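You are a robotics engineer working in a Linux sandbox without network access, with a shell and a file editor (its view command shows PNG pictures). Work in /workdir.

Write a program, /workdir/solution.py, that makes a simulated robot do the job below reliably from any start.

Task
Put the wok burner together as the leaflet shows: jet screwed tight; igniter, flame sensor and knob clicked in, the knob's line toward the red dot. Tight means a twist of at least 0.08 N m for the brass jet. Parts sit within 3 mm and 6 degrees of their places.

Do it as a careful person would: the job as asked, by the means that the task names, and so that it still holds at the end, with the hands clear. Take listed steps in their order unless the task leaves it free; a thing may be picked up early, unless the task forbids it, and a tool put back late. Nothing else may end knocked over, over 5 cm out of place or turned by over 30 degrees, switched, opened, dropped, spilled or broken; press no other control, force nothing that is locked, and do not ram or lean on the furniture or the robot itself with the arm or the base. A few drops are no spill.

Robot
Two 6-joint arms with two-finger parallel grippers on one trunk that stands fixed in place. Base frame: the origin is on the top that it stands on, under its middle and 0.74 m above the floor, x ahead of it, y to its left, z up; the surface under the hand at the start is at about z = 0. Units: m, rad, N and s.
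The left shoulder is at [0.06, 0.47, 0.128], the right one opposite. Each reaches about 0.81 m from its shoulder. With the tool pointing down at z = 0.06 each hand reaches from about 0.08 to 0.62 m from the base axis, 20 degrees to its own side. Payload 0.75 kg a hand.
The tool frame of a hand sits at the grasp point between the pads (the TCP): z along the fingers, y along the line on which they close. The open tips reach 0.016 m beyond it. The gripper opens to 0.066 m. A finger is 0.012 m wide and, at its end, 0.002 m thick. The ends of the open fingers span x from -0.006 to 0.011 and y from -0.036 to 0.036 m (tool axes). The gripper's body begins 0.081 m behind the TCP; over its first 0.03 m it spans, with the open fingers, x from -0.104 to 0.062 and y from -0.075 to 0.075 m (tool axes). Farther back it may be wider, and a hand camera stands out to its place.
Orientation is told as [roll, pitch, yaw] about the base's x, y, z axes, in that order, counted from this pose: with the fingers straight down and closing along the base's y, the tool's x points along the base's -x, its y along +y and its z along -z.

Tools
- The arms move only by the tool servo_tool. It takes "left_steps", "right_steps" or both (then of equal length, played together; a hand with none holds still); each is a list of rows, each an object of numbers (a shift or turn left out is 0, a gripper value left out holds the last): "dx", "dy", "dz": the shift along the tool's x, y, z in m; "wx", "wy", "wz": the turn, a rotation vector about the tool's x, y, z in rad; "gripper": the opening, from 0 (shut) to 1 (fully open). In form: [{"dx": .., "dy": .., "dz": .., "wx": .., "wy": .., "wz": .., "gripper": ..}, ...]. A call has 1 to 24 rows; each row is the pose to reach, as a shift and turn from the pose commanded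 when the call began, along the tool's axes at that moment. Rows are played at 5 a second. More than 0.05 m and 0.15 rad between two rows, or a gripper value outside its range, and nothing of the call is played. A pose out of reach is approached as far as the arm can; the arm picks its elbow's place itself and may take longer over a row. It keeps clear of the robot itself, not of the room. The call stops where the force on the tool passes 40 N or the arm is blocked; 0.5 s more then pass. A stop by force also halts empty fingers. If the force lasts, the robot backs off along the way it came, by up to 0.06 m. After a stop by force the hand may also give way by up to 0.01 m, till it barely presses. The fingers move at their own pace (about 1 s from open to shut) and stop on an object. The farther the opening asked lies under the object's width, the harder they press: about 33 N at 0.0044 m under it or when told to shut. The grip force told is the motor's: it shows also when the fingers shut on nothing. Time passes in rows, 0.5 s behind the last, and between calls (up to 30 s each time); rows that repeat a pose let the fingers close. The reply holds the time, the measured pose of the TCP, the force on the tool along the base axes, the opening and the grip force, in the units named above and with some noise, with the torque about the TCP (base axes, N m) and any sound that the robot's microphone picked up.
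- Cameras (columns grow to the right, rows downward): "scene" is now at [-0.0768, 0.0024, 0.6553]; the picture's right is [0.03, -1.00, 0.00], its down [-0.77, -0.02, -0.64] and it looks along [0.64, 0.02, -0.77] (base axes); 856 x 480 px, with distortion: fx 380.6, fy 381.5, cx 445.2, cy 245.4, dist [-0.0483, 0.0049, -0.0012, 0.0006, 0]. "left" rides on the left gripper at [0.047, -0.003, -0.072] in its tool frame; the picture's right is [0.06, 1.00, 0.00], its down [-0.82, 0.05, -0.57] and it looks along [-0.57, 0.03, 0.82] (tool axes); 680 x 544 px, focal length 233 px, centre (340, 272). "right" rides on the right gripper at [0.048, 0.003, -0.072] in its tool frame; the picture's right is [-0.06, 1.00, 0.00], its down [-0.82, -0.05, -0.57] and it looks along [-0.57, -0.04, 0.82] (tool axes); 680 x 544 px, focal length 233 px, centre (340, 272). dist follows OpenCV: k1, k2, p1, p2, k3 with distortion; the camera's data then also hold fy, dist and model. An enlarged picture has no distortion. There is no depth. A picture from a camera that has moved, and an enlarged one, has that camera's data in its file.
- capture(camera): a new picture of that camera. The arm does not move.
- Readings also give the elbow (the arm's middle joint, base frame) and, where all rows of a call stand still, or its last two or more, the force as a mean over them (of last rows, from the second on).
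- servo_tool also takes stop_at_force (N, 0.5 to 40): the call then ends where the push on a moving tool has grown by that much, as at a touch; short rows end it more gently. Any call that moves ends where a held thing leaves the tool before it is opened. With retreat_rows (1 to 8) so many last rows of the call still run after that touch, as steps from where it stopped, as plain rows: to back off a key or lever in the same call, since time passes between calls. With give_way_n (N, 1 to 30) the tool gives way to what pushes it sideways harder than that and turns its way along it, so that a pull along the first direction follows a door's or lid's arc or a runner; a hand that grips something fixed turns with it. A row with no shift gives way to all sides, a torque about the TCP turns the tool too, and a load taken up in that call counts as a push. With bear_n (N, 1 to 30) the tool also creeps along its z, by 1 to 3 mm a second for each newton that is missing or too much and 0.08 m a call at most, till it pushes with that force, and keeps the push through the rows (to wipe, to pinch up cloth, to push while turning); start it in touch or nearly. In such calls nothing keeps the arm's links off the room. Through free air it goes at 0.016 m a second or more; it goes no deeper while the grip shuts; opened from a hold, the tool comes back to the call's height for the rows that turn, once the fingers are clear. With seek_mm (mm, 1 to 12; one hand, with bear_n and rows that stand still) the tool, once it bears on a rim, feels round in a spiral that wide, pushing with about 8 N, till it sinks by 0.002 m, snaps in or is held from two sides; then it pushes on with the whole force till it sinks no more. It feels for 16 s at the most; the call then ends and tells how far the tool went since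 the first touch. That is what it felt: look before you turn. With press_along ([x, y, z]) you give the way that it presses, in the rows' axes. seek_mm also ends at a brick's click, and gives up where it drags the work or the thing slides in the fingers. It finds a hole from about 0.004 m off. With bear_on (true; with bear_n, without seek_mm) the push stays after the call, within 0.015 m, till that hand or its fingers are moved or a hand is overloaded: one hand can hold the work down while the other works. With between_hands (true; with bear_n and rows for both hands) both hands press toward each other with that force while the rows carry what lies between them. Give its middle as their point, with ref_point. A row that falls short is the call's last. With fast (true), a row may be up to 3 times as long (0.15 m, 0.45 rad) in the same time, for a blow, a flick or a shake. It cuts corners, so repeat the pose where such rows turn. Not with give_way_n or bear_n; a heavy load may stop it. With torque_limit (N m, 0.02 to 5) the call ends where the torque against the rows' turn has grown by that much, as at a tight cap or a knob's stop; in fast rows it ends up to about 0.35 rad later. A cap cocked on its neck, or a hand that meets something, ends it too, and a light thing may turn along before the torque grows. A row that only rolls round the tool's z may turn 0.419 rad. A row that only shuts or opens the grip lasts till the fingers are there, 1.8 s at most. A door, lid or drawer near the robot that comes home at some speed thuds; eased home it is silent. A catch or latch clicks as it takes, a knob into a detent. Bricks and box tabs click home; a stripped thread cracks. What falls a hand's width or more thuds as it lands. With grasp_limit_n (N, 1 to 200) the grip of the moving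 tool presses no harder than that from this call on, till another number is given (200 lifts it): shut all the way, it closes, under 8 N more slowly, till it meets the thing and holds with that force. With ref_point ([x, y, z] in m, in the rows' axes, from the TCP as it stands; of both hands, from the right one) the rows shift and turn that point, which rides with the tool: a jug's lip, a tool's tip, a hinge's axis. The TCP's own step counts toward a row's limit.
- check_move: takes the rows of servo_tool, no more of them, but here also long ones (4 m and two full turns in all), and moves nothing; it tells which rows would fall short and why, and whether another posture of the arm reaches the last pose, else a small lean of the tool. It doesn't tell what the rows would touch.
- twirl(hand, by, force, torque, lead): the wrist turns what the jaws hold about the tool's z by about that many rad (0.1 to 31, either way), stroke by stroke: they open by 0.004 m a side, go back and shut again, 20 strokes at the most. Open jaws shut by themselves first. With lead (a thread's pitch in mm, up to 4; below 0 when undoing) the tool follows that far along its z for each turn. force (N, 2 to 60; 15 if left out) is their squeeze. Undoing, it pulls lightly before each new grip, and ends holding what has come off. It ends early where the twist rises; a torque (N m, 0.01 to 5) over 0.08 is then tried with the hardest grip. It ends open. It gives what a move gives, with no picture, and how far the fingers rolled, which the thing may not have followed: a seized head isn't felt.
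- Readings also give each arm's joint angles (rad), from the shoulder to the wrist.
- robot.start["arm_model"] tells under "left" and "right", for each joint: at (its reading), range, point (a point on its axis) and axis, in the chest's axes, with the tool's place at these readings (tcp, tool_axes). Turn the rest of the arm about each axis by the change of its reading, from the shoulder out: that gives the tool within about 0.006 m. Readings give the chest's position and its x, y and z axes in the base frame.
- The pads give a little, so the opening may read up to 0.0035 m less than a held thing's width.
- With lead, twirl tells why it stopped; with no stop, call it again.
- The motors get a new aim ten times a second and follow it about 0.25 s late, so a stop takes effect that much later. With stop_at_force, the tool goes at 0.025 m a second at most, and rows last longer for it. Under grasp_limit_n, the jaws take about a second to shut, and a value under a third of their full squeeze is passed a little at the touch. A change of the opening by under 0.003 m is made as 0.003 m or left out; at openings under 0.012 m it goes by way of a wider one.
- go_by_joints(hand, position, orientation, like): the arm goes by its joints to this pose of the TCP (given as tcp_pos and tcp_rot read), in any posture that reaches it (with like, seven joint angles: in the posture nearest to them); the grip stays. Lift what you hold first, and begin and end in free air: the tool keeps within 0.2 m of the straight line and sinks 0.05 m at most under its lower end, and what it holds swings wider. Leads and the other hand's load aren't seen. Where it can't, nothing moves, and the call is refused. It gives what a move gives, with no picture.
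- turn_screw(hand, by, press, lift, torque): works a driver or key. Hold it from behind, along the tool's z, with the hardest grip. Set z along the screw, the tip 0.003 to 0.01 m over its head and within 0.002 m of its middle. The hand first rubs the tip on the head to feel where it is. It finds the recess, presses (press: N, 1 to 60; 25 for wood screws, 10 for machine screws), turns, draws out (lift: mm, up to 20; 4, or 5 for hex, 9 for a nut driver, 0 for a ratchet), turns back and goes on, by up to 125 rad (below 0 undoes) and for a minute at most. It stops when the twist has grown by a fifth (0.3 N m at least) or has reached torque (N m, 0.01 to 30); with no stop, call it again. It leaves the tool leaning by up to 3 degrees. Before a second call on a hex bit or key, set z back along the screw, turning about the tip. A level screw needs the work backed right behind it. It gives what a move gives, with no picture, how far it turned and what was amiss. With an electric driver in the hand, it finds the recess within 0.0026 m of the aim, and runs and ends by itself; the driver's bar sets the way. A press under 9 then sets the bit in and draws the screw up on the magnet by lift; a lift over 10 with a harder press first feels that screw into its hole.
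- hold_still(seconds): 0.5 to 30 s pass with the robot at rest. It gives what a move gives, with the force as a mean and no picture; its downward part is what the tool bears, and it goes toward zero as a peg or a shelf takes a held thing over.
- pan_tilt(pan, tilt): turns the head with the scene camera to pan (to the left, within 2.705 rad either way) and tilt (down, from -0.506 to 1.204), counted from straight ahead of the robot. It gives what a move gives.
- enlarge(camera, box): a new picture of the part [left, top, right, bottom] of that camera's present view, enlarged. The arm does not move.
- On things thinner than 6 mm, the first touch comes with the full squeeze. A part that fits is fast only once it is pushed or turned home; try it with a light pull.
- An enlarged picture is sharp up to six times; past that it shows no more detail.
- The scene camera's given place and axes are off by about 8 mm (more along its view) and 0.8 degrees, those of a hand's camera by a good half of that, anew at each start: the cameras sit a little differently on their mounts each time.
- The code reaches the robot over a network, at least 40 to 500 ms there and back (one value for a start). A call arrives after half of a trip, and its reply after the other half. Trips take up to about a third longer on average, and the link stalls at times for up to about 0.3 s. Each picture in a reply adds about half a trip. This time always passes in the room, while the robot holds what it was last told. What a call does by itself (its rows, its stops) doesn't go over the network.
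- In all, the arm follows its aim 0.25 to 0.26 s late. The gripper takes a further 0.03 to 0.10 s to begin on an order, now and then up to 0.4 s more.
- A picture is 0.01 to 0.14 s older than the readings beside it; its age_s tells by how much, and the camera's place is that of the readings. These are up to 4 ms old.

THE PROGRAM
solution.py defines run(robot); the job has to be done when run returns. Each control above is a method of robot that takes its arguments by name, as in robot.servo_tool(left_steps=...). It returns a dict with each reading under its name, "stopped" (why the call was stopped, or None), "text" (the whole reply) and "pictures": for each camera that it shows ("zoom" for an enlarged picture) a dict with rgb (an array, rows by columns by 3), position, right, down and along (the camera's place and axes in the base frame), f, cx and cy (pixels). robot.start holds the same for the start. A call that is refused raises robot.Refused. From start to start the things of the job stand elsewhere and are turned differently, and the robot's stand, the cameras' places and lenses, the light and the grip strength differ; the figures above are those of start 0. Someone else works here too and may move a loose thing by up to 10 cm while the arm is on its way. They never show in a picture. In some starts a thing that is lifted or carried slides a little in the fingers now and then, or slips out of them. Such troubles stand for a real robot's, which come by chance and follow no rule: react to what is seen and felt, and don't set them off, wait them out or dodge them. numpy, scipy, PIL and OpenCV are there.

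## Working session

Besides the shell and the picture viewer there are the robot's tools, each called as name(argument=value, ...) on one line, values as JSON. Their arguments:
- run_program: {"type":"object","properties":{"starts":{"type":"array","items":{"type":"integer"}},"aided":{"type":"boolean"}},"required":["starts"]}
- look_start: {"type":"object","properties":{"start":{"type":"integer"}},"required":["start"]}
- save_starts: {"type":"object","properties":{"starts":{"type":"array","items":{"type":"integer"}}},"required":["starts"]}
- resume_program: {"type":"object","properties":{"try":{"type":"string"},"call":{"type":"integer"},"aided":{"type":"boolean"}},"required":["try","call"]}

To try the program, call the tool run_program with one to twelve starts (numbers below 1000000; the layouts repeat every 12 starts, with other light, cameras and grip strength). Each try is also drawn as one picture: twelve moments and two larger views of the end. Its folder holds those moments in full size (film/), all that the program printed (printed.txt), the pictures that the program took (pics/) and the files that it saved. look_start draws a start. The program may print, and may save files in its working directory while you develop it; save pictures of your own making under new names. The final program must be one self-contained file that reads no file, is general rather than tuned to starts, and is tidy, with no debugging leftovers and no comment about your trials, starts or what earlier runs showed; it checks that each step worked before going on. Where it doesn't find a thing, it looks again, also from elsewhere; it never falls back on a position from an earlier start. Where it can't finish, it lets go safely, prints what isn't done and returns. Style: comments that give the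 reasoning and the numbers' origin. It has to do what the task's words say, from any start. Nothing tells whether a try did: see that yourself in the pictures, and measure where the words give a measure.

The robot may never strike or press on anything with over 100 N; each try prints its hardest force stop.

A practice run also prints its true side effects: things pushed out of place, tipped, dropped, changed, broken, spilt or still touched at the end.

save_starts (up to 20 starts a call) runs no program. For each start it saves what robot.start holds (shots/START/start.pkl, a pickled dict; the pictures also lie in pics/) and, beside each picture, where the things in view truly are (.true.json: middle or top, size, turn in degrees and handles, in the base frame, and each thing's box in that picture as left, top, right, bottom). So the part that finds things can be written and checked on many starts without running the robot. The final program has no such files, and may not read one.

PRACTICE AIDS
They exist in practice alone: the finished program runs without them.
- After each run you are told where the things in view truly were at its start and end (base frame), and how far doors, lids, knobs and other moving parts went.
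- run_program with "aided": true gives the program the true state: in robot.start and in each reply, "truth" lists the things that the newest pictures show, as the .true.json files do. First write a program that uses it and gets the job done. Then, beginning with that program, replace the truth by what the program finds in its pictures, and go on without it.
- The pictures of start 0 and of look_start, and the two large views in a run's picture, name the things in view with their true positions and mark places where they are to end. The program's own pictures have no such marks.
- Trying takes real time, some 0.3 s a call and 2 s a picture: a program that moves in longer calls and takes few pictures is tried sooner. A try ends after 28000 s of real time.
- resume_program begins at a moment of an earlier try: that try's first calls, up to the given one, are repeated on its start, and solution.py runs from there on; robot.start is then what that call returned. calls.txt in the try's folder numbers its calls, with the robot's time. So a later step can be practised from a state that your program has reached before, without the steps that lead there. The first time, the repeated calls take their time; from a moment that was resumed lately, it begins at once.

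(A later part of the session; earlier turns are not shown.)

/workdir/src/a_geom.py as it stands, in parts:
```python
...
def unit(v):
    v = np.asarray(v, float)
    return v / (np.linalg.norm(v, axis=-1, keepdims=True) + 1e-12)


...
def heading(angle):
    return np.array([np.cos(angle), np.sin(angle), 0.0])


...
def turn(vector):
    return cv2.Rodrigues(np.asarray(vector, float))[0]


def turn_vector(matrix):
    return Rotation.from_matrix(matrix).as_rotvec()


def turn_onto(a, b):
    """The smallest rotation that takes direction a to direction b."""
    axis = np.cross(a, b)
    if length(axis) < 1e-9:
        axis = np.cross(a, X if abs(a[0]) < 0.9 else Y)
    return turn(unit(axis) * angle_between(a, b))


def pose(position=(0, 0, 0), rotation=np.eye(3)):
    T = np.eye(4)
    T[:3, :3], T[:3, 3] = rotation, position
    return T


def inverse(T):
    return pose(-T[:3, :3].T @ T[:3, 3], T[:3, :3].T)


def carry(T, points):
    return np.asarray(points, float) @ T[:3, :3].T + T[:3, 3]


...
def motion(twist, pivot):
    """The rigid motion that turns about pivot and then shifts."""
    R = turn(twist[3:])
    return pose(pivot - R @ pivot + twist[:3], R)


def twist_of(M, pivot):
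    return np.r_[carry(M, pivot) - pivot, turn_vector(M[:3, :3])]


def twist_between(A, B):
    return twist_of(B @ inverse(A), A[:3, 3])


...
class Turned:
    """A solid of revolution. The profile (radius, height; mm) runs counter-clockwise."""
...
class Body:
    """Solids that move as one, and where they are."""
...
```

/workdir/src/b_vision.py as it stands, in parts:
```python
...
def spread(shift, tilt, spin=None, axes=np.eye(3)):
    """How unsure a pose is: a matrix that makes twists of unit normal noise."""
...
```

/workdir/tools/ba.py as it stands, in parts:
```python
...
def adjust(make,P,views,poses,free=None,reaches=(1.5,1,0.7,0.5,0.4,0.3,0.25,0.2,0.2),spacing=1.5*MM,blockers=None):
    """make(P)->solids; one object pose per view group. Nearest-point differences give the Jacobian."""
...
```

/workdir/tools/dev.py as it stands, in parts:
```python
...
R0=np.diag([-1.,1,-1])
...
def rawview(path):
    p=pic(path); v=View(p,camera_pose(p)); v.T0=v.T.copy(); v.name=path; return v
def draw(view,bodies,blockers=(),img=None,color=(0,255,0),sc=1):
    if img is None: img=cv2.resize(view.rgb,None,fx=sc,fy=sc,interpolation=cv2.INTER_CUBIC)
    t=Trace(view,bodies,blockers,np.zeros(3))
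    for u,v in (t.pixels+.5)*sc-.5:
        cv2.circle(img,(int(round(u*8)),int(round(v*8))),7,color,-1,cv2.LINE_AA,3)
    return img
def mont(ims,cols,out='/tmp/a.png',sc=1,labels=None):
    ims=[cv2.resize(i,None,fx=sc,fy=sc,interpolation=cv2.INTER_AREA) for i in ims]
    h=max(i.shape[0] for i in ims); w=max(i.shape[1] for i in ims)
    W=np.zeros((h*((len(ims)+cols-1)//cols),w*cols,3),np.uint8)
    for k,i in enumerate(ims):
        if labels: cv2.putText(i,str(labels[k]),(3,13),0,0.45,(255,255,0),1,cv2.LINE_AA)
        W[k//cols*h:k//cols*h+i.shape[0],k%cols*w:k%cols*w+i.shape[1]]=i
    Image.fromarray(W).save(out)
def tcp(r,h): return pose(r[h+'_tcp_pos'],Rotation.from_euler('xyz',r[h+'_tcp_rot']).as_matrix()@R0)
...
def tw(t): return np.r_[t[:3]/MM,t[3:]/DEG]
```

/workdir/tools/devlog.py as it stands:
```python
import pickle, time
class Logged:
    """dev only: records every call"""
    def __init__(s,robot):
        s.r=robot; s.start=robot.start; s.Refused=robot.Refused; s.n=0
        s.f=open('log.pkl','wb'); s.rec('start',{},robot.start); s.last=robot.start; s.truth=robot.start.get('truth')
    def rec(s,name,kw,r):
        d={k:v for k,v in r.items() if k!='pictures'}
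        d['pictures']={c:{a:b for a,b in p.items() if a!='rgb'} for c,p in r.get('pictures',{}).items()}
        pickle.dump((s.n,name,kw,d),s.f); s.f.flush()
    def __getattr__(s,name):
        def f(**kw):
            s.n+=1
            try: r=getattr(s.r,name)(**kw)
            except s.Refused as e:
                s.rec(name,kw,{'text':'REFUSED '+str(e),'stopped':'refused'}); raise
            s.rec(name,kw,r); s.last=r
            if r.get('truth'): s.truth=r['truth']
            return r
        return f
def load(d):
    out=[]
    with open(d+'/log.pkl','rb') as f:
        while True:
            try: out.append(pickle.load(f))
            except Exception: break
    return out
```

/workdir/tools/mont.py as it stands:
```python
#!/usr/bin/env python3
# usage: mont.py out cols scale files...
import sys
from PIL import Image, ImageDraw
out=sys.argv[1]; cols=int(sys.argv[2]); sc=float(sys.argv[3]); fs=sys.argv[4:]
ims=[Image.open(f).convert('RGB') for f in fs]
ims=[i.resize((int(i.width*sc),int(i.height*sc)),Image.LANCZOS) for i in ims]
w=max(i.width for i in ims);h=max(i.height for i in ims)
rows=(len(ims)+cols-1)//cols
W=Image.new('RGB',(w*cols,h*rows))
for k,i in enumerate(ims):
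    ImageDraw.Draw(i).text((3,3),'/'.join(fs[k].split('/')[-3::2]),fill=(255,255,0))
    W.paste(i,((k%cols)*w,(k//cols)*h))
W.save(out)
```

View /tmp/a.png

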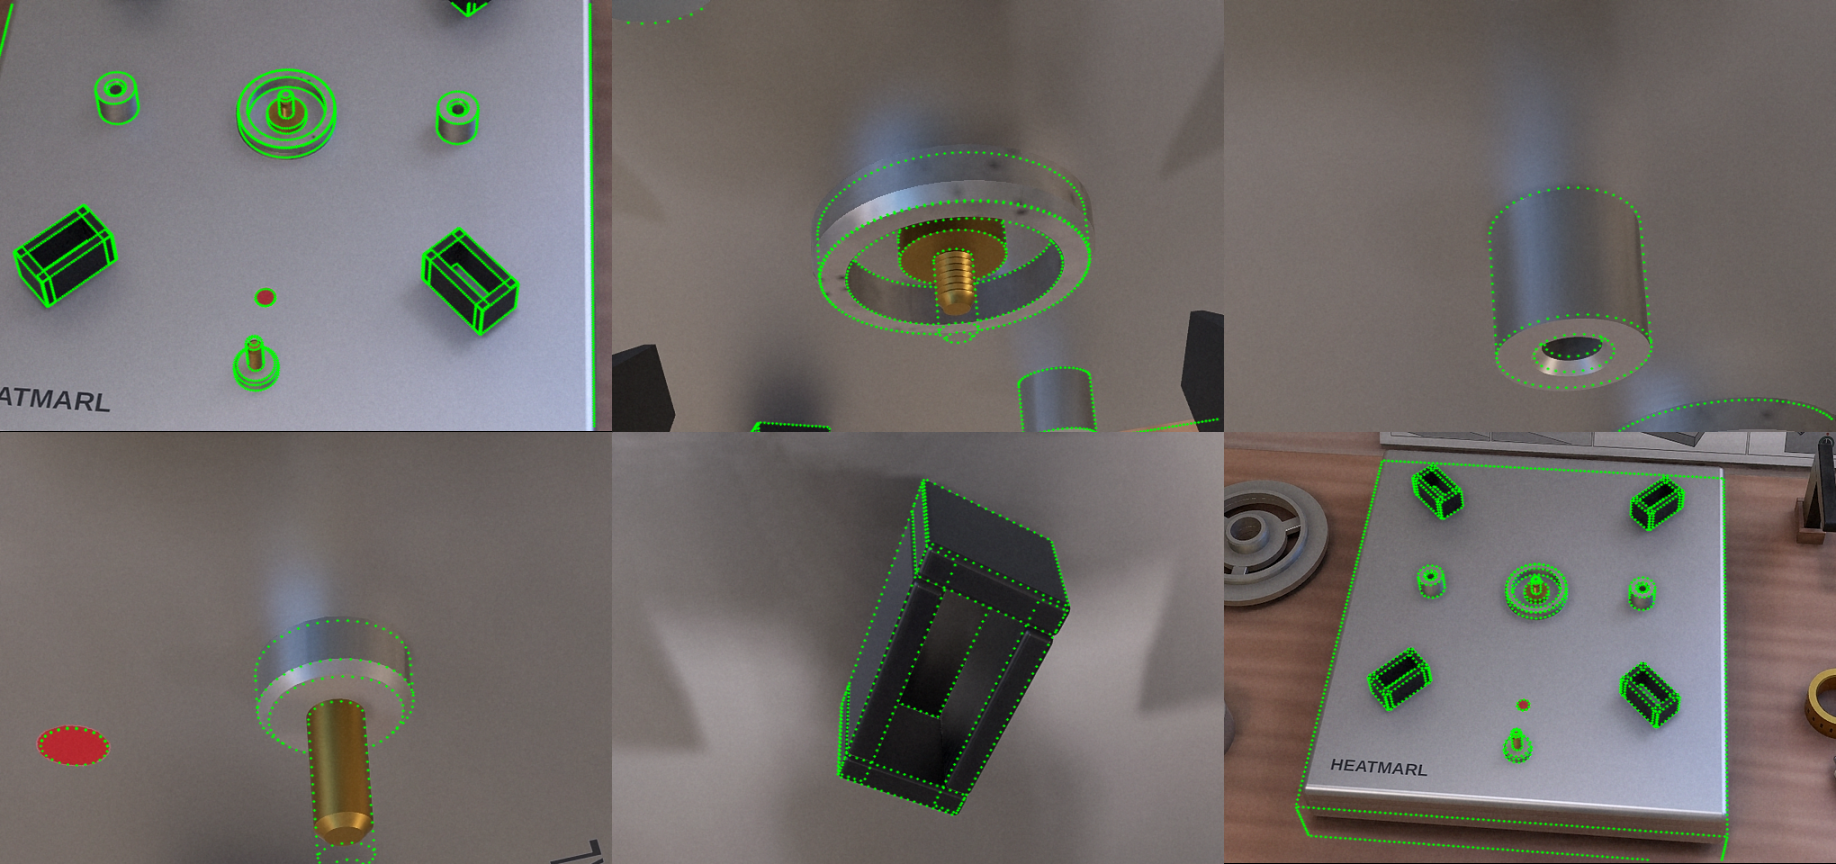

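```bash
cd /workdir && cp /tmp/t1.py /tmp/t2.py && cat >> /tmp/t2.py <<'EOF'
P,poses=pickle.load(open('/tmp/poses2.pkl','rb'))
P.update(rr=20.8,rc=1.5,th=12.5,tr=2.5,kh2=18,dr=4,xf=-150,xb=106,yw=124,dot=-85)
make0=make
def make(P): return make0(P)+[box((xf,xb),(-yw,yw),(-40,-.5),creases=False)]
free=[k for k in P if k not in('sy',)]
adjust(make,P,views,poses,free,reaches=(1,.7,.5,.4,.3,.3,.3,.25,.2,.2,.2))
pickle.dump((P,poses),open('/tmp/poses3.pkl','wb'))
for g,T in zip(views,poses): print(g[0].name[-13:],T[:3,3]/MM,turn_vector(T[:3,:3])/DEG)
EOF
python3 /tmp/t2.py | head -4
cat > /tmp/t3.py <<'EOF'
exec(open('/workdir/tools/ba.py').read())
D='runs/005_start0/pics/%03d_zoom.png'; S='runs/002_start0/pics/%03d_zoom.png'
def T(f): return lambda P:[Turned(f(**P))]
parts={
'crown':(T(lambda R,H,r,c:[(r,0),(R,0),(R,H),(r+c,H),(r,H-c)]),dict(R=21,H=18,r=15,c=1),[D%41,S%12],pose([.303,-.154,.012])),
'bezel':(T(lambda R,H,r,c:[(r,0),(R,0),(R,H),(r+c,H),(r,H-c)]),dict(R=23,H=5,r=8.6,c=.7),[D%48,S%12],pose([.3,-.329,.02])),
'disc':(T(lambda R,h0,h1,H,r:[(0,0),(r,0),(r,h0),(R,h0),(R,h1)]+[(R*q,H-(H-h1)*q*q) for q in(.8,.6,.3,0)]),dict(R=23,h0=5,h1=10,H=13.5,r=14.5),[D%45,S%12],pose([.299,-.239,.012])),
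'jet':(T(lambda R,h,r1,r2,H:[(0,0),(R,0),(R,h),(r1,h),(r2,H),(0,H)]),dict(R=8.9,h=13,r1=8,r2=3.5,H=17),[D%51,S%12],pose([.201,-.178,.012])),
'knob':(T(lambda R,h,r,H:[(0,0),(R,0),(R,h),(r,H),(0,H)]),dict(R=17,h=20,r=15,H=22),[D%58,S%13],pose([.135,-.27,0])),
'pin':(T(lambda R,h0,h1,H,r0,r1,c:[(0,0),(r0-c,0),(r0,c),(r0,h0),(R,h0),(R,h1),(r1,h1),(r1,H),(0,H)]),dict(R=6,h0=13,h1=33,H=41,r0=2.9,r1=2,c=1),[D%55,S%12],pose([.247,-.155,.018],turn_onto(Z,heading(22*DEG)))@pose([0,0,-.0205])),
'tube':(T(lambda R,H,r,c:[(r,0),(R,0),(R,H),(r+c,H),(r,H-c)]),dict(R=26,H=26,r=21.3,c=1),[D%93,D%97,S%14],pose([.274,.262,.012])),
'ring':(T(lambda R,H,r,c:[(r,0),(R,0),(R,H),(r+c,H),(r,H-c)]),dict(R=56,H=13,r=42.5,c=1),[D%107,D%110,S%14],pose([.423,.433,.012])),
'cover':(T(lambda R,H,r,c,c2,h,r2:[(r,0),(r2,0),(r2,h),(R,h),(R,H-c2),(R-c2,H),(r+c,H),(r,H-c)]),dict(R=58,H=12,r=38,c=1.5,c2=1.5,h=5,r2=42),[D%113,D%117,S%14],pose([.249,.425,.012])),
'head':(lambda P:(lambda R,h0,h1,r1,h2,r2,r3,h3,r4,H,r5,c:[Turned([(r2,h0),(R,h0),(R,h1),(r1,h1),(r1,h2-c),(r1-c,h2),(r2,h2)]),Turned([(r5,0),(20.5,0),(20.5,h0),(r3,h0),(r3,h3),(r4,h3),(r4,H-c),(r4-c,H),(r5,H)])])(**P),dict(R=56,h0=7,h1=13,r1=42,h2=18,r2=37,r3=26,h3=13,r4=14.5,H=23.5,r5=10,c=1.2),[D%100,D%103,S%15],pose([.428,.256,.012])),
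'holder':(T(lambda R,H,r,c:[(r,0),(R,0),(R,H),(r+c,H),(r,H-c)]),dict(R=9,H=13,r=3.5,c=.7),[D%51,S%12],pose([.213,-.199,.012])),
}
ims=[]
for n in sys.argv[1:] or parts:
    make,P,fs,T0=parts[n]; vs=[rawview(f) for f in fs]
    poses=[]
    for v in vs:
        b=Body(make(P),T0,P['R']*MM/12)
        for sp,gr in [(spread(7*MM,3*DEG),2*MM),(spread(2*MM,3*DEG),1*MM)]:
            f=Fit([v],[b],[],b.T[:3,3],sp,gr); b.T=f.M@b.T
        poses.append(b.T)
    print(n,end=' ')
    adjust(make,P,[[v] for v in vs],poses,[k for k in P if k!='R'],spacing=P['R']*MM/15)
    for v,Tt in list(zip(vs,poses))[:1+(n=='head')]: ims.append(draw(v,[Body(make(P),Tt,P['R']*MM/12)]))
mont(ims,4,sc=0.7)
EOF
python3 /tmp/t3.py
```

```text
support [0.65 0.63 0.54 0.53 0.53 0.52 0.41 0.5  0.43 0.47 0.47 0.55 0.56 0.46 0.48 0.5  0.41 0.54 0.53 0.49 0.47 0.48 0.46 0.51 0.6 ]
xf=-149.25(0.04), xb=104.22(0.28), yw=124.23(0.04), dot=-85.24(0.04), dr=3.75(0.03), sp=-116.62(0.04), sr=8.11(0.01), sh=14.01(0.03), si=3.02(0.03), sc=1.21(0.03), rr=21.10(0.02), rh=6.77(0.02), ri=15.97(0.02), rc=1.61(0.02), br=7.95(0.02), bh=3.76(0.04), tr=2.88(0.04), th=11.86(0.07), kr=8.17(0.02), kh=5.38(0.04), kc=1.13(0.03), kr2=2.93(0.02), kh2=18.91(0.06), a0=93.21(0.03), a1=125.96(0.03), aw=9.12(0.01), ah=17.52(0.02), i0=97.01(0.03), i1=122.21(0.04), iw=5.41(0.02)
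/009_zoom.png [369.64  38.91  52.94] [-0.53 -0.39 -2.8 ]
003_right.png [366.28  39.31  47.93] [-1.18 -0.96 -2.58]
crown support [0.83 0.84]
H=17.99(0.07), r=15.33(0.03), c=1.03(0.03)
bezel support [0.81 0.81]
H=4.94(0.06), r=8.43(0.03), c=0.65(0.04)
disc support [0.83 0.83]
h0=4.98(0.41), h1=10.02(0.41), H=13.50(0.58), r=14.50(0.58)
jet support [0.78 0.89]
h=13.00(0.09), r1=7.99(0.03), r2=4.04(0.04), H=17.04(0.11)
knob support [0.83 0.78]
h=20.13(0.09), r=15.04(0.03), H=22.21(0.09)
pin support [0.72 0.66]
h0=12.11(0.08), h1=31.59(0.18), H=40.85(0.26), r0=2.98(0.03), r1=1.88(0.06), c=1.01(0.06)
tube support [0.76 0.85 0.7 ]
H=25.12(0.08), r=20.88(0.02), c=1.01(0.02)
ring support [0.75 0.82 0.79]
H=12.14(0.08), r=42.91(0.03), c=1.01(0.03)
cover support [0.78 0.77 0.76]
H=11.74(0.09), r=38.00(0.03), c=2.01(0.03), c2=1.95(0.03), h=5.71(0.13), r2=42.00(0.58)
head support [0.75 0.79 0.68]
h0=6.70(0.15), h1=12.63(0.15), r1=42.44(0.03), h2=18.55(0.15), r2=37.82(0.02), r3=26.12(0.03), h3=12.72(0.15), r4=15.12(0.03), H=23.08(0.15), r5=10.79(0.03), c=1.16(0.03)
holder support [0.74 0.54]
H=13.78(0.15), r=3.47(0.04), c=0.70(0.05)
```

View /tmp/a.png

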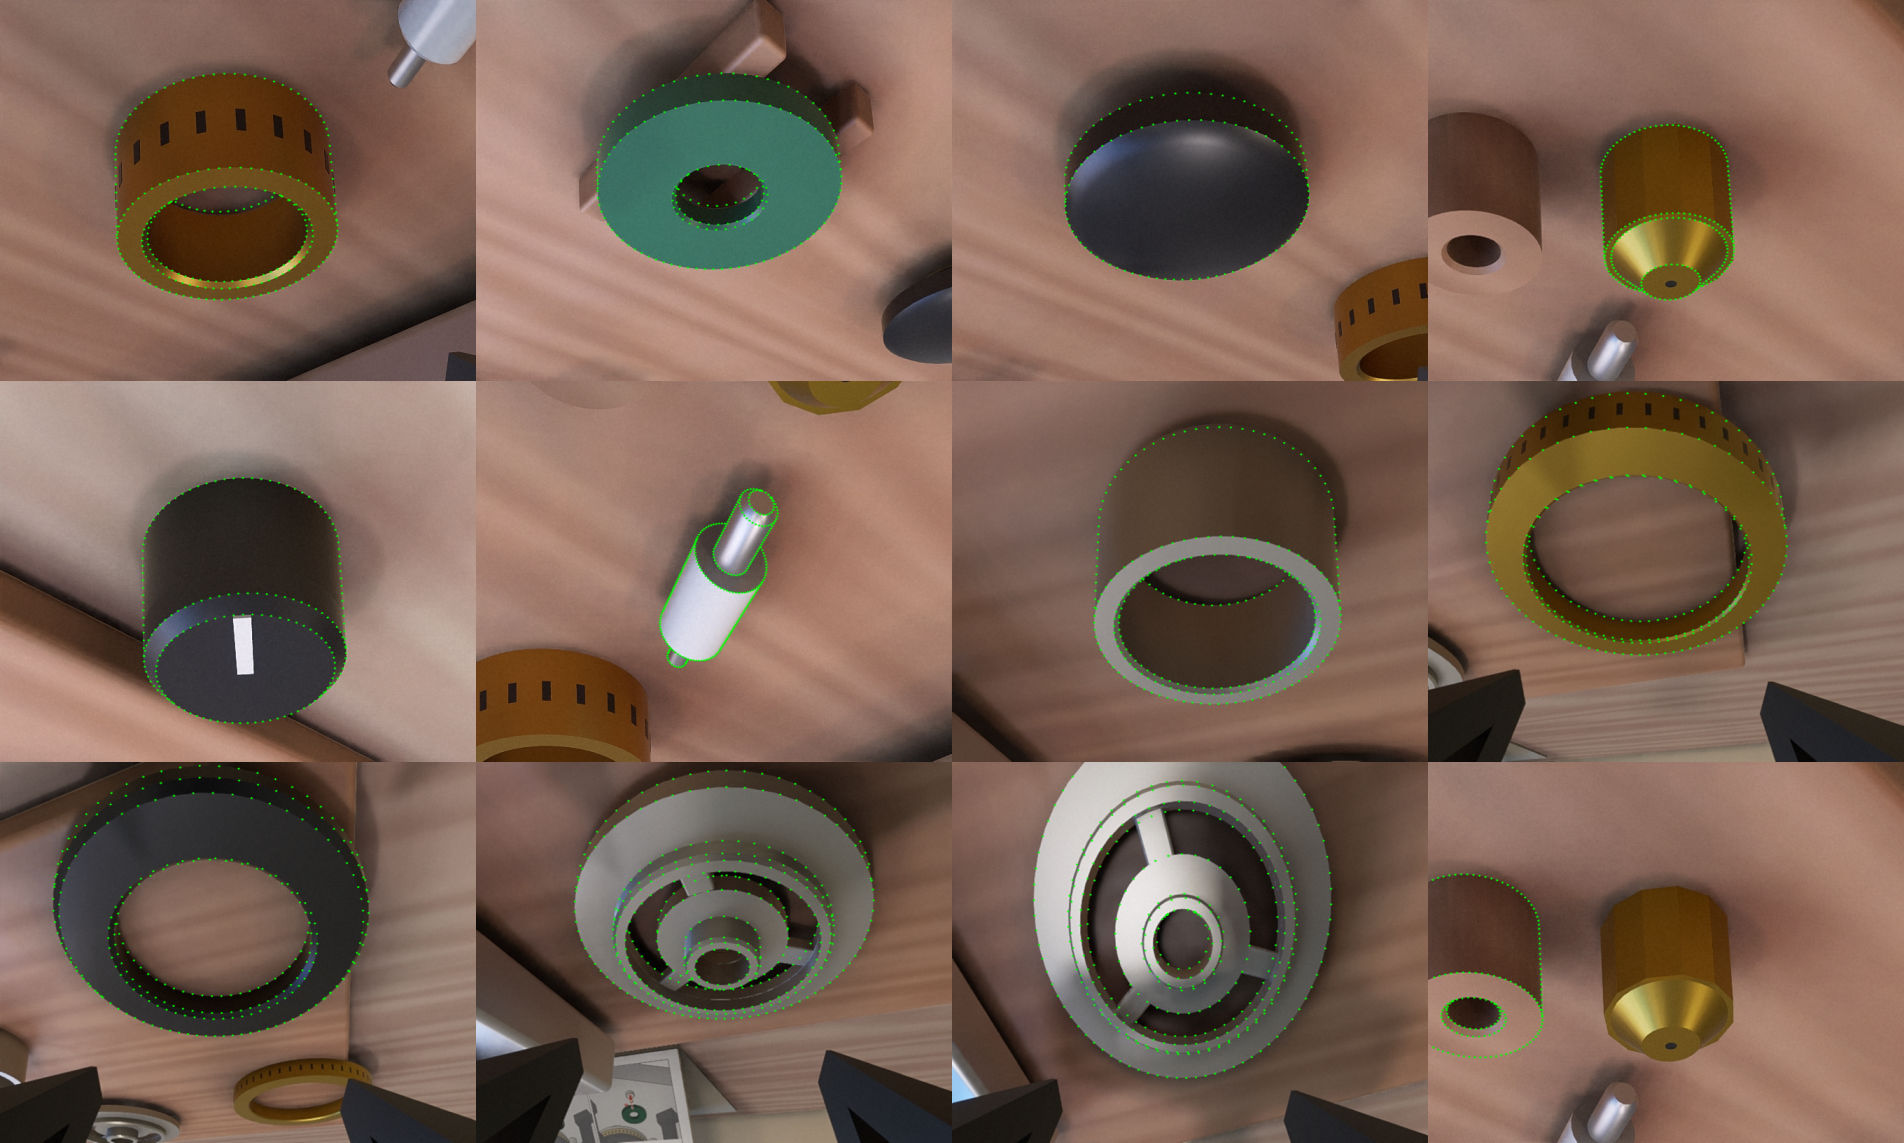

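```bash
cd /workdir
cat > /tmp/k.py <<'EOF'
exec(open('/workdir/tools/dev.py').read())
class Chain:
    def __init__(s,start,h):
        m=start['arm_model'][h]; ix=[0,1,3,4,5,6]; c=np.array(start['chest position'])
        s.at=np.array(m['at'])[ix]; s.p=np.array(m['point'])[ix]+c; s.ax=unit(np.array(m['axis'])[ix])
        s.T=pose(np.array(m['tcp'])+c,Rotation.from_matrix(np.array(m['tool_axes']).T).as_matrix())
    def fk(s,q):
        M=np.eye(4);P=[];A=[]
        for i in range(6):
            P.append(carry(M,s.p[i]));A.append(M[:3,:3]@s.ax[i]); M=M@motion(np.r_[0,0,0,s.ax[i]*(q[i]-s.at[i])],s.p[i])
        T=M@s.T; return T,np.c_[np.cross(A,T[:3,3]-P),A].T
    def ik(s,G,q):
        q=q.copy()
        for i in range(10):
            T,J=s.fk(q); q+=np.linalg.solve(J,twist_between(T,G))
        return q
def Q(r,h): return np.array(r[h+'_joint angles'])[[0,1,3,4,5,6]]
EOF
cat > /tmp/t4.py <<'EOF'
exec(open('/tmp/k.py').read())
L=load('runs/005_start0'); C={h:Chain(L[0][3],h) for h in('left','right')}
prev={h:Q(L[0][3],h) for h in C}
np.set_printoptions(precision=1)
k=0
for n,name,kw,r in L:
    if name=='go_by_joints' and 't' in r:
        h=kw['hand']; q=Q(r,h); T,J=C[h].fk(q); G=pose(kw['position'],Rotation.from_euler('xyz',kw['orientation']).as_matrix()@R0)
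        e=np.linalg.solve(J,twist_between(tcp(r,h),G))
        tau=J.T@np.r_[r[h+'_ft_force'],r[h+'_torque']]
        k+=1
        if k%2: print(h[0],'fk',tw(twist_between(T,tcp(r,h)))[:3],'err',e*1000,'dir',''.join('+-'[int(d<0)] if abs(d)>.03 else '0' for d in q-prev[h]),'tau',-tau*10)
        prev[h]=q
EOF
python3 /tmp/t4.py
```

```text
l fk [-0.2  0.2  0.3] err [ -3.8 -21.1   3.3  -2.    4.1  -1.6] dir --+0+- tau [-2.8  1.1 27.9 -2.9 17.8 -0.1]
r fk [ 0.4 -0.9  0.2] err [  0.7 -51.3  11.8   1.1  -9.5  -4.5] dir 00+0-- tau [ 1.7 20.8 49.   0.7 43.8 -0.2]
r fk [ 0.3 -0.6 -0.2] err [ -1.4 -43.1   7.1  -2.1  -9.5   1.4] dir 0-++-- tau [ 2.1 -9.4 23.1 -0.8 11.3 -0.7]
r fk [-0.4 -0.   0.2] err [  3.3  -5.5 -15.3   0.9   3.3   3.7] dir ++-0++ tau [ -2.2 -17.6 -39.6  -0.7 -32.2   0.1]
r fk [ 0.7 -0.3  0.5] err [ -5.1 -43.7   1.1  11.4  -1.5 -10.1] dir --++-- tau [ 6.   3.4 40.5 -3.6 27.   0.5]
r fk [ 0.5 -0.5 -0. ] err [ -2.7 -46.4   7.5  12.4 -11.9 -11.6] dir --++-- tau [  1.5 -12.7  26.2  -1.1  14.7   0.5]
r fk [ 0.  -0.5 -0.1] err [  2.4  -9.1 -10.3   3.2 -12.   -4. ] dir +00--+ tau [  4.4  -5.  -30.1   0.3 -15.7  -0.1]
r fk [-0.   0.   0.8] err [ -3.9 -33.1   1.4  -0.6   5.6   7.3] dir --+-++ tau [-2.3  0.7 30.8 -1.2 22.6  0.8]
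r fk [0.5 0.2 0.9] err [ -5.6 -19.3   1.2  35.   -3.6 -35.9] dir --++-- tau [-2.5 -2.4 24.5 -0.1  8.4  0.3]
r fk [-0.2  0.4  0.4] err [  3.9   2.5 -16.5  13.6  -5.1 -11.3] dir ++-+-- tau [ 12.8  -6.1 -30.8  -3.7  11.2   0.8]
r fk [ 0.1 -0.1  0.5] err [ -0.4 -14.2   4.8  -0.9  -0.5  -5. ] dir +-++-+ tau [ -9.6   3.8  24.2   8.6 -14.    0.4]
r fk [0.2 0.3 0.3] err [ -2.2   1.6 -16.5  -1.9   3.   -4. ] dir -+-0+- tau [ -3.1  -7.1 -34.1  -2.3 -15.2   0.1]
r fk [-0.2 -0.1  0.2] err [ -3.3 -18.8 -13.7  -0.9   3.9   4.2] dir ----++ tau [ -0.4  -9.9 -13.9  -0.6   2.3   0.3]
l fk [-0.4 -0.3  0.3] err [  2.   -5.1 -17.1   0.1   3.1  -3.2] dir 0+-00- tau [  3.9 -17.5 -45.5   1.4 -32.8  -0.3]
l fk [ 0.2 -0.  -0.2] err [ -0.1 -36.1   4.4 -21.4 -10.   29.1] dir --++-- tau [ 1.3 -2.2 28.6 -0.5 11.   0.7]
l fk [0.  0.1 0.4] err [  0.7  -6.9 -10.4   2.   -0.    0.7] dir ++-0++ tau [  0.   -7.2 -34.2  -0.8 -22.1   0.1]
l fk [-0.1  0.2  0.1] err [ -0.7 -42.2   4.    4.5  -7.4  -4.6] dir --++-- tau [ 5.5 -3.9 26.8 -2.6 18.1  0.4]
l fk [ 0.3  0.1 -0.9] err [ -0.3 -31.    1.    1.1  10.3   9.6] dir --++++ tau [-6.5  5.2 36.  -2.8 23.7  0.6]
l fk [0.1 0.1 0.4] err [ -2.9   2.4 -18.6   5.    8.9  -5. ] dir -+-++- tau [  0.   -5.5 -33.9   0.5 -16.5  -0.1]
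l fk [ 0.3 -0.   0.3] err [ -1.4  -4.4 -15.8   1.    7.8  -3.7] dir -+-++- tau [ -5.1  -7.2 -35.2  -1.8 -21.6  -0.2]
l fk [ 0.3 -0.1  0.2] err [  6.   -1.3 -16.1  -7.1   6.5   8.4] dir ++--++ tau [  3.3  -9.1 -38.3   0.7 -20.1  -0.5]
l fk [-0.1  0.3  0.1] err [  1.5   5.4 -14.9   0.5   4.5  -0.8] dir ++--++ tau [  1.4  -5.4 -27.9   0.2 -11.4  -0.1]
```

```bash
cd /workdir && cp /tmp/k.py tools/k.py && cat > solution.py <<'EOF'
exec(open('/workdir/tools/k.py').read())
from devlog import Logged
def run(robot):
    robot=Logged(robot); h='right'; C=Chain(robot.start,h)
    robot.go_by_joints(hand='left',position=[0.3,0.3,0.25],orientation=[0,0,0])
    def rows(Ts,cmd):
        out=[]
        for T in Ts:
            D=inverse(cmd)@T; out.append(dict(zip(['dx','dy','dz','wx','wy','wz'],map(float,np.r_[D[:3,3],turn_vector(D[:3,:3])]))))
        return out
    p,o=[0.36,0.02,0.12],[0,-0.4,1.0]
    robot.go_by_joints(hand=h,position=p,orientation=o); robot.capture(camera=h)
    robot.hold_still(seconds=2); robot.capture(camera=h)
    cmd=pose(p,Rotation.from_euler('xyz',o).as_matrix()@R0); q0=C.ik(cmd,C.at)
    amp=np.array([1,2.5,1.5,1.5,1.5,1.5])*0.004
    for k in [1,2,3,4,5,6,5,4,3,2,1,0,-1,-2,-3,-4,-5,-6,-5,-4,-3,-2,-1,0]:
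        T=C.fk(q0+amp*k*[1,1,-1,1,1,1])[0]
        robot.servo_tool(right_steps=rows([T],cmd)); cmd=T; robot.capture(camera=h)
    for sg in (1,-1):
      for per in (1,2):
        Ts=[C.fk(q0+amp*5*sg*[1,1,-1,1,1,1])[0]]*3+[C.fk(q0+amp*sg*[1,1,-1,1,1,1]*(-1)**(i//per+1)*4*(1-i/16))[0] for i in range(17)]
        robot.servo_tool(right_steps=rows(Ts,cmd)); cmd=Ts[-1]; robot.capture(camera=h)
    # the gripper as the other hand and the head see it
    robot.go_by_joints(hand='right',position=[0.3,-0.06,0.16],orientation=[0,0,0])
    robot.go_by_joints(hand='left',position=[0.3,0.1,0.17],orientation=[0,-0.9,-1.57])
    robot.capture(camera='right'); robot.capture(camera='left'); robot.enlarge(camera='left',box=[200,170,480,394]); robot.enlarge(camera='scene',box=[400,170,600,300])
    robot.go_by_joints(hand='right',position=[0.3,-0.06,0.16],orientation=[0,0,1.57])
    robot.capture(camera='right'); robot.capture(camera='left'); robot.enlarge(camera='left',box=[200,170,480,394]); robot.enlarge(camera='scene',box=[400,170,600,300])
    robot.enlarge(camera='right',box=[220,180,460,372])
    robot.servo_tool(right_steps=[dict(gripper=0.2)]*2)
    robot.capture(camera='right'); robot.enlarge(camera='left',box=[200,170,480,394]); robot.enlarge(camera='right',box=[220,180,460,372])
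EOF
```

```text
(no output)
```

run_program(starts=[0], aided=true)

```text
start 0: the program ran to its end; ended at 57 s after 77 calls; force stops 0; side effects: none; picture: runs/006_start0/film.png
truly, at the start (base frame, m): grey mixing tube middle [0.274, 0.262, 0.025], turned -40.0 degrees; grey burner head middle [0.428, 0.256, 0.024], turned -93.0 degrees; large brass flame ring middle [0.423, 0.433, 0.018], turned 141.0 degrees; black cover ring middle [0.249, 0.425, 0.018], turned 109.0 degrees; small brass crown middle [0.303, -0.154, 0.021], turned -93.0 degrees; black centre disc middle [0.299, -0.239, 0.019], turned -93.0 degrees; black pan support arm middle [0.433, -0.15, 0.051], turned -3.0 degrees; black pan support arm middle [0.431, -0.21, 0.051], turned -3.0 degrees; black pan support arm middle [0.428, -0.27, 0.051], turned -3.0 degrees; black pan support arm middle [0.425, -0.33, 0.051], turned -3.0 degrees; green bezel middle [0.3, -0.329, 0.022], turned -93.0 degrees; brass jet middle [0.201, -0.178, 0.02], turned -89.0 degrees; white igniter middle [0.247, -0.155, 0.018], turned -96.0 degrees; copper flame sensor middle [0.18, -0.39, 0.01], turned -96.0 degrees; black control knob middle [0.135, -0.27, 0.011], turned 133.0 degrees; steel burner base middle [0.347, 0.044, 0.044], turned -93.0 degrees
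truly, at the end (base frame, m): grey mixing tube middle [0.274, 0.262, 0.025], turned -40.0 degrees; grey burner head middle [0.428, 0.256, 0.024], turned -93.0 degrees; large brass flame ring middle [0.423, 0.433, 0.018], turned 141.0 degrees; black cover ring middle [0.249, 0.425, 0.018], turned 109.0 degrees; small brass crown middle [0.303, -0.154, 0.021], turned -93.0 degrees; black centre disc middle [0.299, -0.239, 0.019], turned -93.0 degrees; black pan support arm middle [0.433, -0.15, 0.051], turned -3.0 degrees; black pan support arm middle [0.431, -0.21, 0.051], turned -3.0 degrees; black pan support arm middle [0.428, -0.27, 0.051], turned -3.0 degrees; black pan support arm middle [0.425, -0.33, 0.051], turned -3.0 degrees; green bezel middle [0.3, -0.329, 0.022], turned -93.0 degrees; brass jet middle [0.201, -0.178, 0.02], turned -89.0 degrees; white igniter middle [0.247, -0.155, 0.018], turned -96.0 degrees; copper flame sensor middle [0.18, -0.39, 0.01], turned -96.0 degrees; black control knob middle [0.135, -0.27, 0.011], turned 133.0 degrees; steel burner base middle [0.347, 0.044, 0.044], turned -93.0 degrees
```

```bash
cd /workdir && cat > src/c_shapes.py <<'EOF'
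# ----------------------------------------------------------------------------- the kit
# All sizes are in mm and were measured on the kit. The burner's frame has its origin on the
# steel top under the jet, x away from the knob and z up.

def ring(inner, outer, height, lead=0.0, **kind):
    """A ring whose bore is chamfered at both ends."""
    bore = [(inner + lead, height), (inner, height - lead), (inner, lead), (inner + lead, 0)]
    return Turned([(outer, 0), (outer, height)] + (bore if lead else bore[::3]), **kind)


def peg(radius, low, high, **kind):
    return Turned([(0, low), (radius, low), (radius, high), (0, high)], **kind)


SPINDLE_X, PIN_Y, SLOT_R = -116.6, 70.0, 109.6
SLOT_ANGLES = np.array([45, 135, -45, -135]) * DEG
FITTINGS = [
    peg(3.9, 0, 0.1, at=(-85.2, 0)),
    Turned([(16, 0), (21.1, 0), (21.1, 5.2), (19.5, 6.8), (16, 6.8)]),
    Turned([(0, 0), (8, 0), (8, 3.8), (2.9, 3.8), (2.9, 10.9), (1.9, 11.9), (0, 11.9)]),
    Turned([(0, 0), (8.2, 0), (8.2, 4.3), (7, 5.4), (2.9, 5.4), (2.9, 17.7), (1.7, 18.9),
            (0, 18.9)], at=(SPINDLE_X, 0)),
    *(Turned([(3, 0), (8.1, 0), (8.1, 14), (4.2, 14), (3, 12.8)], at=(0, y))
      for y in (PIN_Y, -PIN_Y)),
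    *(box(xs, ys, (0, 17.5), angle, creases=False) for angle in SLOT_ANGLES for xs, ys in (
        ((93.2, 97), (-9.1, 9.1)), ((122.2, 126), (-9.1, 9.1)),
        ((93.7, 125.5), (5.4, 9.1)), ((93.7, 125.5), (-9.1, -5.4))))]


EOF
cat > /tmp/t4.py <<'EOF'
exec(open('/tmp/k.py').read())
D='runs/006_start0'
L=load(D); h='right'; C=Chain(L[0][3],h)
fs=sorted(glob.glob(D+'/pics/*_right.png'))[1:]
np.set_printoptions(precision=1)
B=pose([0.369,0.043,0.057],turn(-2.8*DEG*Z)); k=0;E0=None
for n,name,kw,r in L[1:62]:
    if name=='go_by_joints': cmd=pose(kw['position'],Rotation.from_euler('xyz',kw['orientation']).as_matrix()@R0)
    if name=='servo_tool':
        s=kw['right_steps'][-1]; cmd=cmd@pose([s['dx'],s['dy'],s['dz']],turn([s['wx'],s['wy'],s['wz']]))
    if 't' in r: last=r
    if name=='capture':
        v=rawview(fs[k]);k+=1
        T=tcp(last,h); q=C.ik(T,Q(last,h)); qc=C.ik(cmd,q)
        if k==1: q0=qc
        f=Fit([v],[Body(FITTINGS,B)],[],T[:3,3],spread(8*MM,3*DEG),3*MM)
        Tt=inverse(f.M)@T; qt=C.ik(Tt,q)
        if E0 is None: E0=qt-q; M0=f.M
        print('%5.1f'%((qc-q0)[0]*1e3),'q',(q-q0)*1e3,'F',np.array(last['right_ft_force']),'true-read',tw(twist_of(inverse(f.M)@M0,T[:3,3])))
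EOF
python3 /tmp/t4.py; P=runs/006_start0/pics; tools/mont.py /tmp/b.png 3 0.75 $(ls $P/*_left.png | tail -2) $(ls $P/*_zoom.png | sed -n '1,4p')
```

```text
  0.0 q [-4.5  3.5  2.7  4.3  4.6  1.9] F [1.6 1.  4.3] true-read [-0.  0.  0.  0.  0.  0.]
  0.0 q [-3.3  6.8  3.3  1.3  1.8  4.6] F [-2.  -4.4  1.9] true-read [ 0.2  0.4 -0.4  0.  -0.   0.1]
  4.0 q [ 1.1 15.2  2.4  4.4  2.2  7.1] F [-3.5 -6.1 -0.1] true-read [ 0.5  0.3  0.3  0.1 -0.1  0.1]
  8.0 q [ 5.8 24.1  3.7  7.4  7.9 10.9] F [ -6.6 -12.   -2. ] true-read [ 0.4  0.2 -0.5  0.1 -0.   0. ]
 12.0 q [ 9.5 36.2 -5.  14.4 19.2 14.7] F [ -7.8 -13.1  -2.8] true-read [ 0.4  0.3 -0.4  0.1 -0.   0.1]
 16.0 q [14.1 41.6 -4.8 20.4 18.2 17.8] F [-5.5 -9.5 -0.4] true-read [ 0.5  0.1 -0.7  0.1 -0.   0. ]
 20.0 q [ 17.3  58.4 -19.9  26.2  33.8  29.6] F [ -7.3 -13.8  -1.7] true-read [ 0.5  0.2 -0.6  0.1 -0.   0. ]
 24.0 q [ 22.4  64.6 -23.2  32.5  36.4  32.3] F [-4.9 -9.8 -0.5] true-read [ 0.4  0.2 -0.7  0.1 -0.   0. ]
 20.0 q [ 22.9  63.9 -22.   31.4  27.9  33.9] F [0.3 1.6 2.2] true-read [ 0.7  0.2 -0.7  0.1  0.   0. ]
 16.0 q [ 21.5  64.5 -23.   19.7  29.1  34. ] F [0.9 2.3 0.7] true-read [ 0.7  0.3 -0.6  0.1 -0.   0. ]
 12.0 q [ 17.7  64.6 -22.9  14.5  29.4  29.4] F [3.4 7.9 0.5] true-read [ 0.4  0.3 -0.8  0.1  0.   0. ]
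  8.0 q [13.  63.8 -9.3 10.2 15.1 15.8] F [ 7.4 15.4 -0.1] true-read [ 0.3  0.4 -0.3  0.  -0.   0. ]
  4.0 q [ 7.2 56.  -5.5  7.3 11.3 11.8] F [ 9.1 15.8  0.7] true-read [ 0.5  0.2 -0.8  0.1  0.  -0. ]
  0.0 q [ 3.7 49.  -5.1  0.8  9.1  1.6] F [ 8.4 15.5  1. ] true-read [ 0.6  0.1 -0.6  0.1  0.  -0. ]
 -4.0 q [-1.7 41.2 -1.2 -2.4  4.  -3.7] F [ 8.5 13.8  0.5] true-read [ 0.3  0.2 -0.7  0.   0.1  0. ]
 -8.0 q [ -4.6  28.    9.5 -14.9  -7.4  -6.9] F [ 8.8 14.5  0.2] true-read [ 0.5  0.4 -0.4  0.1  0.   0. ]
-12.0 q [ -8.6  20.9  13.5 -17.1  -9.3 -11.2] F [ 6.8 11.1 -1.2] true-read [ 0.6  0.1 -0.4  0.1 -0.   0. ]
-16.0 q [-12.7   8.1  22.  -23.  -18.3 -20.8] F [ 8.3 14.5  0.6] true-read [ 0.5  0.4 -0.6 -0.   0.   0. ]
-20.0 q [-16.8  -6.   32.6 -29.2 -29.1 -26.1] F [ 8.6 14.  -0.3] true-read [ 0.4  0.5 -0.3  0.  -0.   0. ]
-24.0 q [-23.3 -10.   33.4 -28.7 -29.2 -34.2] F [ 7.1 10.8 -1.6] true-read [ 0.1  0.4 -0.9 -0.  -0.   0. ]
-20.0 q [-20.9 -11.5  35.2 -35.2 -31.4 -27.2] F [ 4.3  5.1 -2.6] true-read [ 0.5  0.1 -0.   0.  -0.1  0. ]
-16.0 q [-19.2 -11.3  34.4 -24.  -26.7 -29.5] F [-0.6  0.6 -2. ] true-read [ 0.5 -0.  -0.1  0.  -0.1  0. ]
-12.0 q [-15.3 -10.6  29.8 -20.6 -17.6 -26.3] F [-4.7 -8.6 -3. ] true-read [ 0.2  0.4 -0.2  0.  -0.1  0. ]
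 -8.0 q [-10.9 -11.   25.8 -14.7 -13.8 -12.8] F [ -7.6 -12.1  -2.8] true-read [ 0.1  0.2 -0.4  0.  -0.1  0. ]
 -4.0 q [ -7.3  -5.8  24.6  -8.4 -14.8 -12. ] F [ -8.3 -12.7  -3.4] true-read [ 0.3  0.3 -0.4  0.1 -0.1  0. ]
  0.0 q [-2.5  6.5 12.6 -4.3  2.1  0.2] F [ -7.2 -13.2  -2.6] true-read [ 0.3  0.3 -0.4  0.  -0.1  0.1]
  0.0 q [ 0.4 31.4  8.9 -0.7 -1.3 -0.8] F [3.1 5.3 0.1] true-read [ 0.3 -0.1 -0.4  0.1 -0.1  0. ]
  0.0 q [-2.5 27.3  7.1  5.7  0.5 -7.9] F [-0.1 -1.1 -0.9] true-read [ 0.6  0.1 -0.4  0.1 -0.   0. ]
  0.0 q [-0.2 18.8 10.3  3.4  2.8 -1.8] F [-5.6 -8.5 -3. ] true-read [ 0.4  0.3 -0.5  0.1 -0.   0. ]
  0.0 q [-0.  29.1  7.2  1.9  0.6 -2.6] F [-2.9 -4.4 -3.8] true-read [ 0.6  0.2 -0.6  0.1 -0.   0. ]
```

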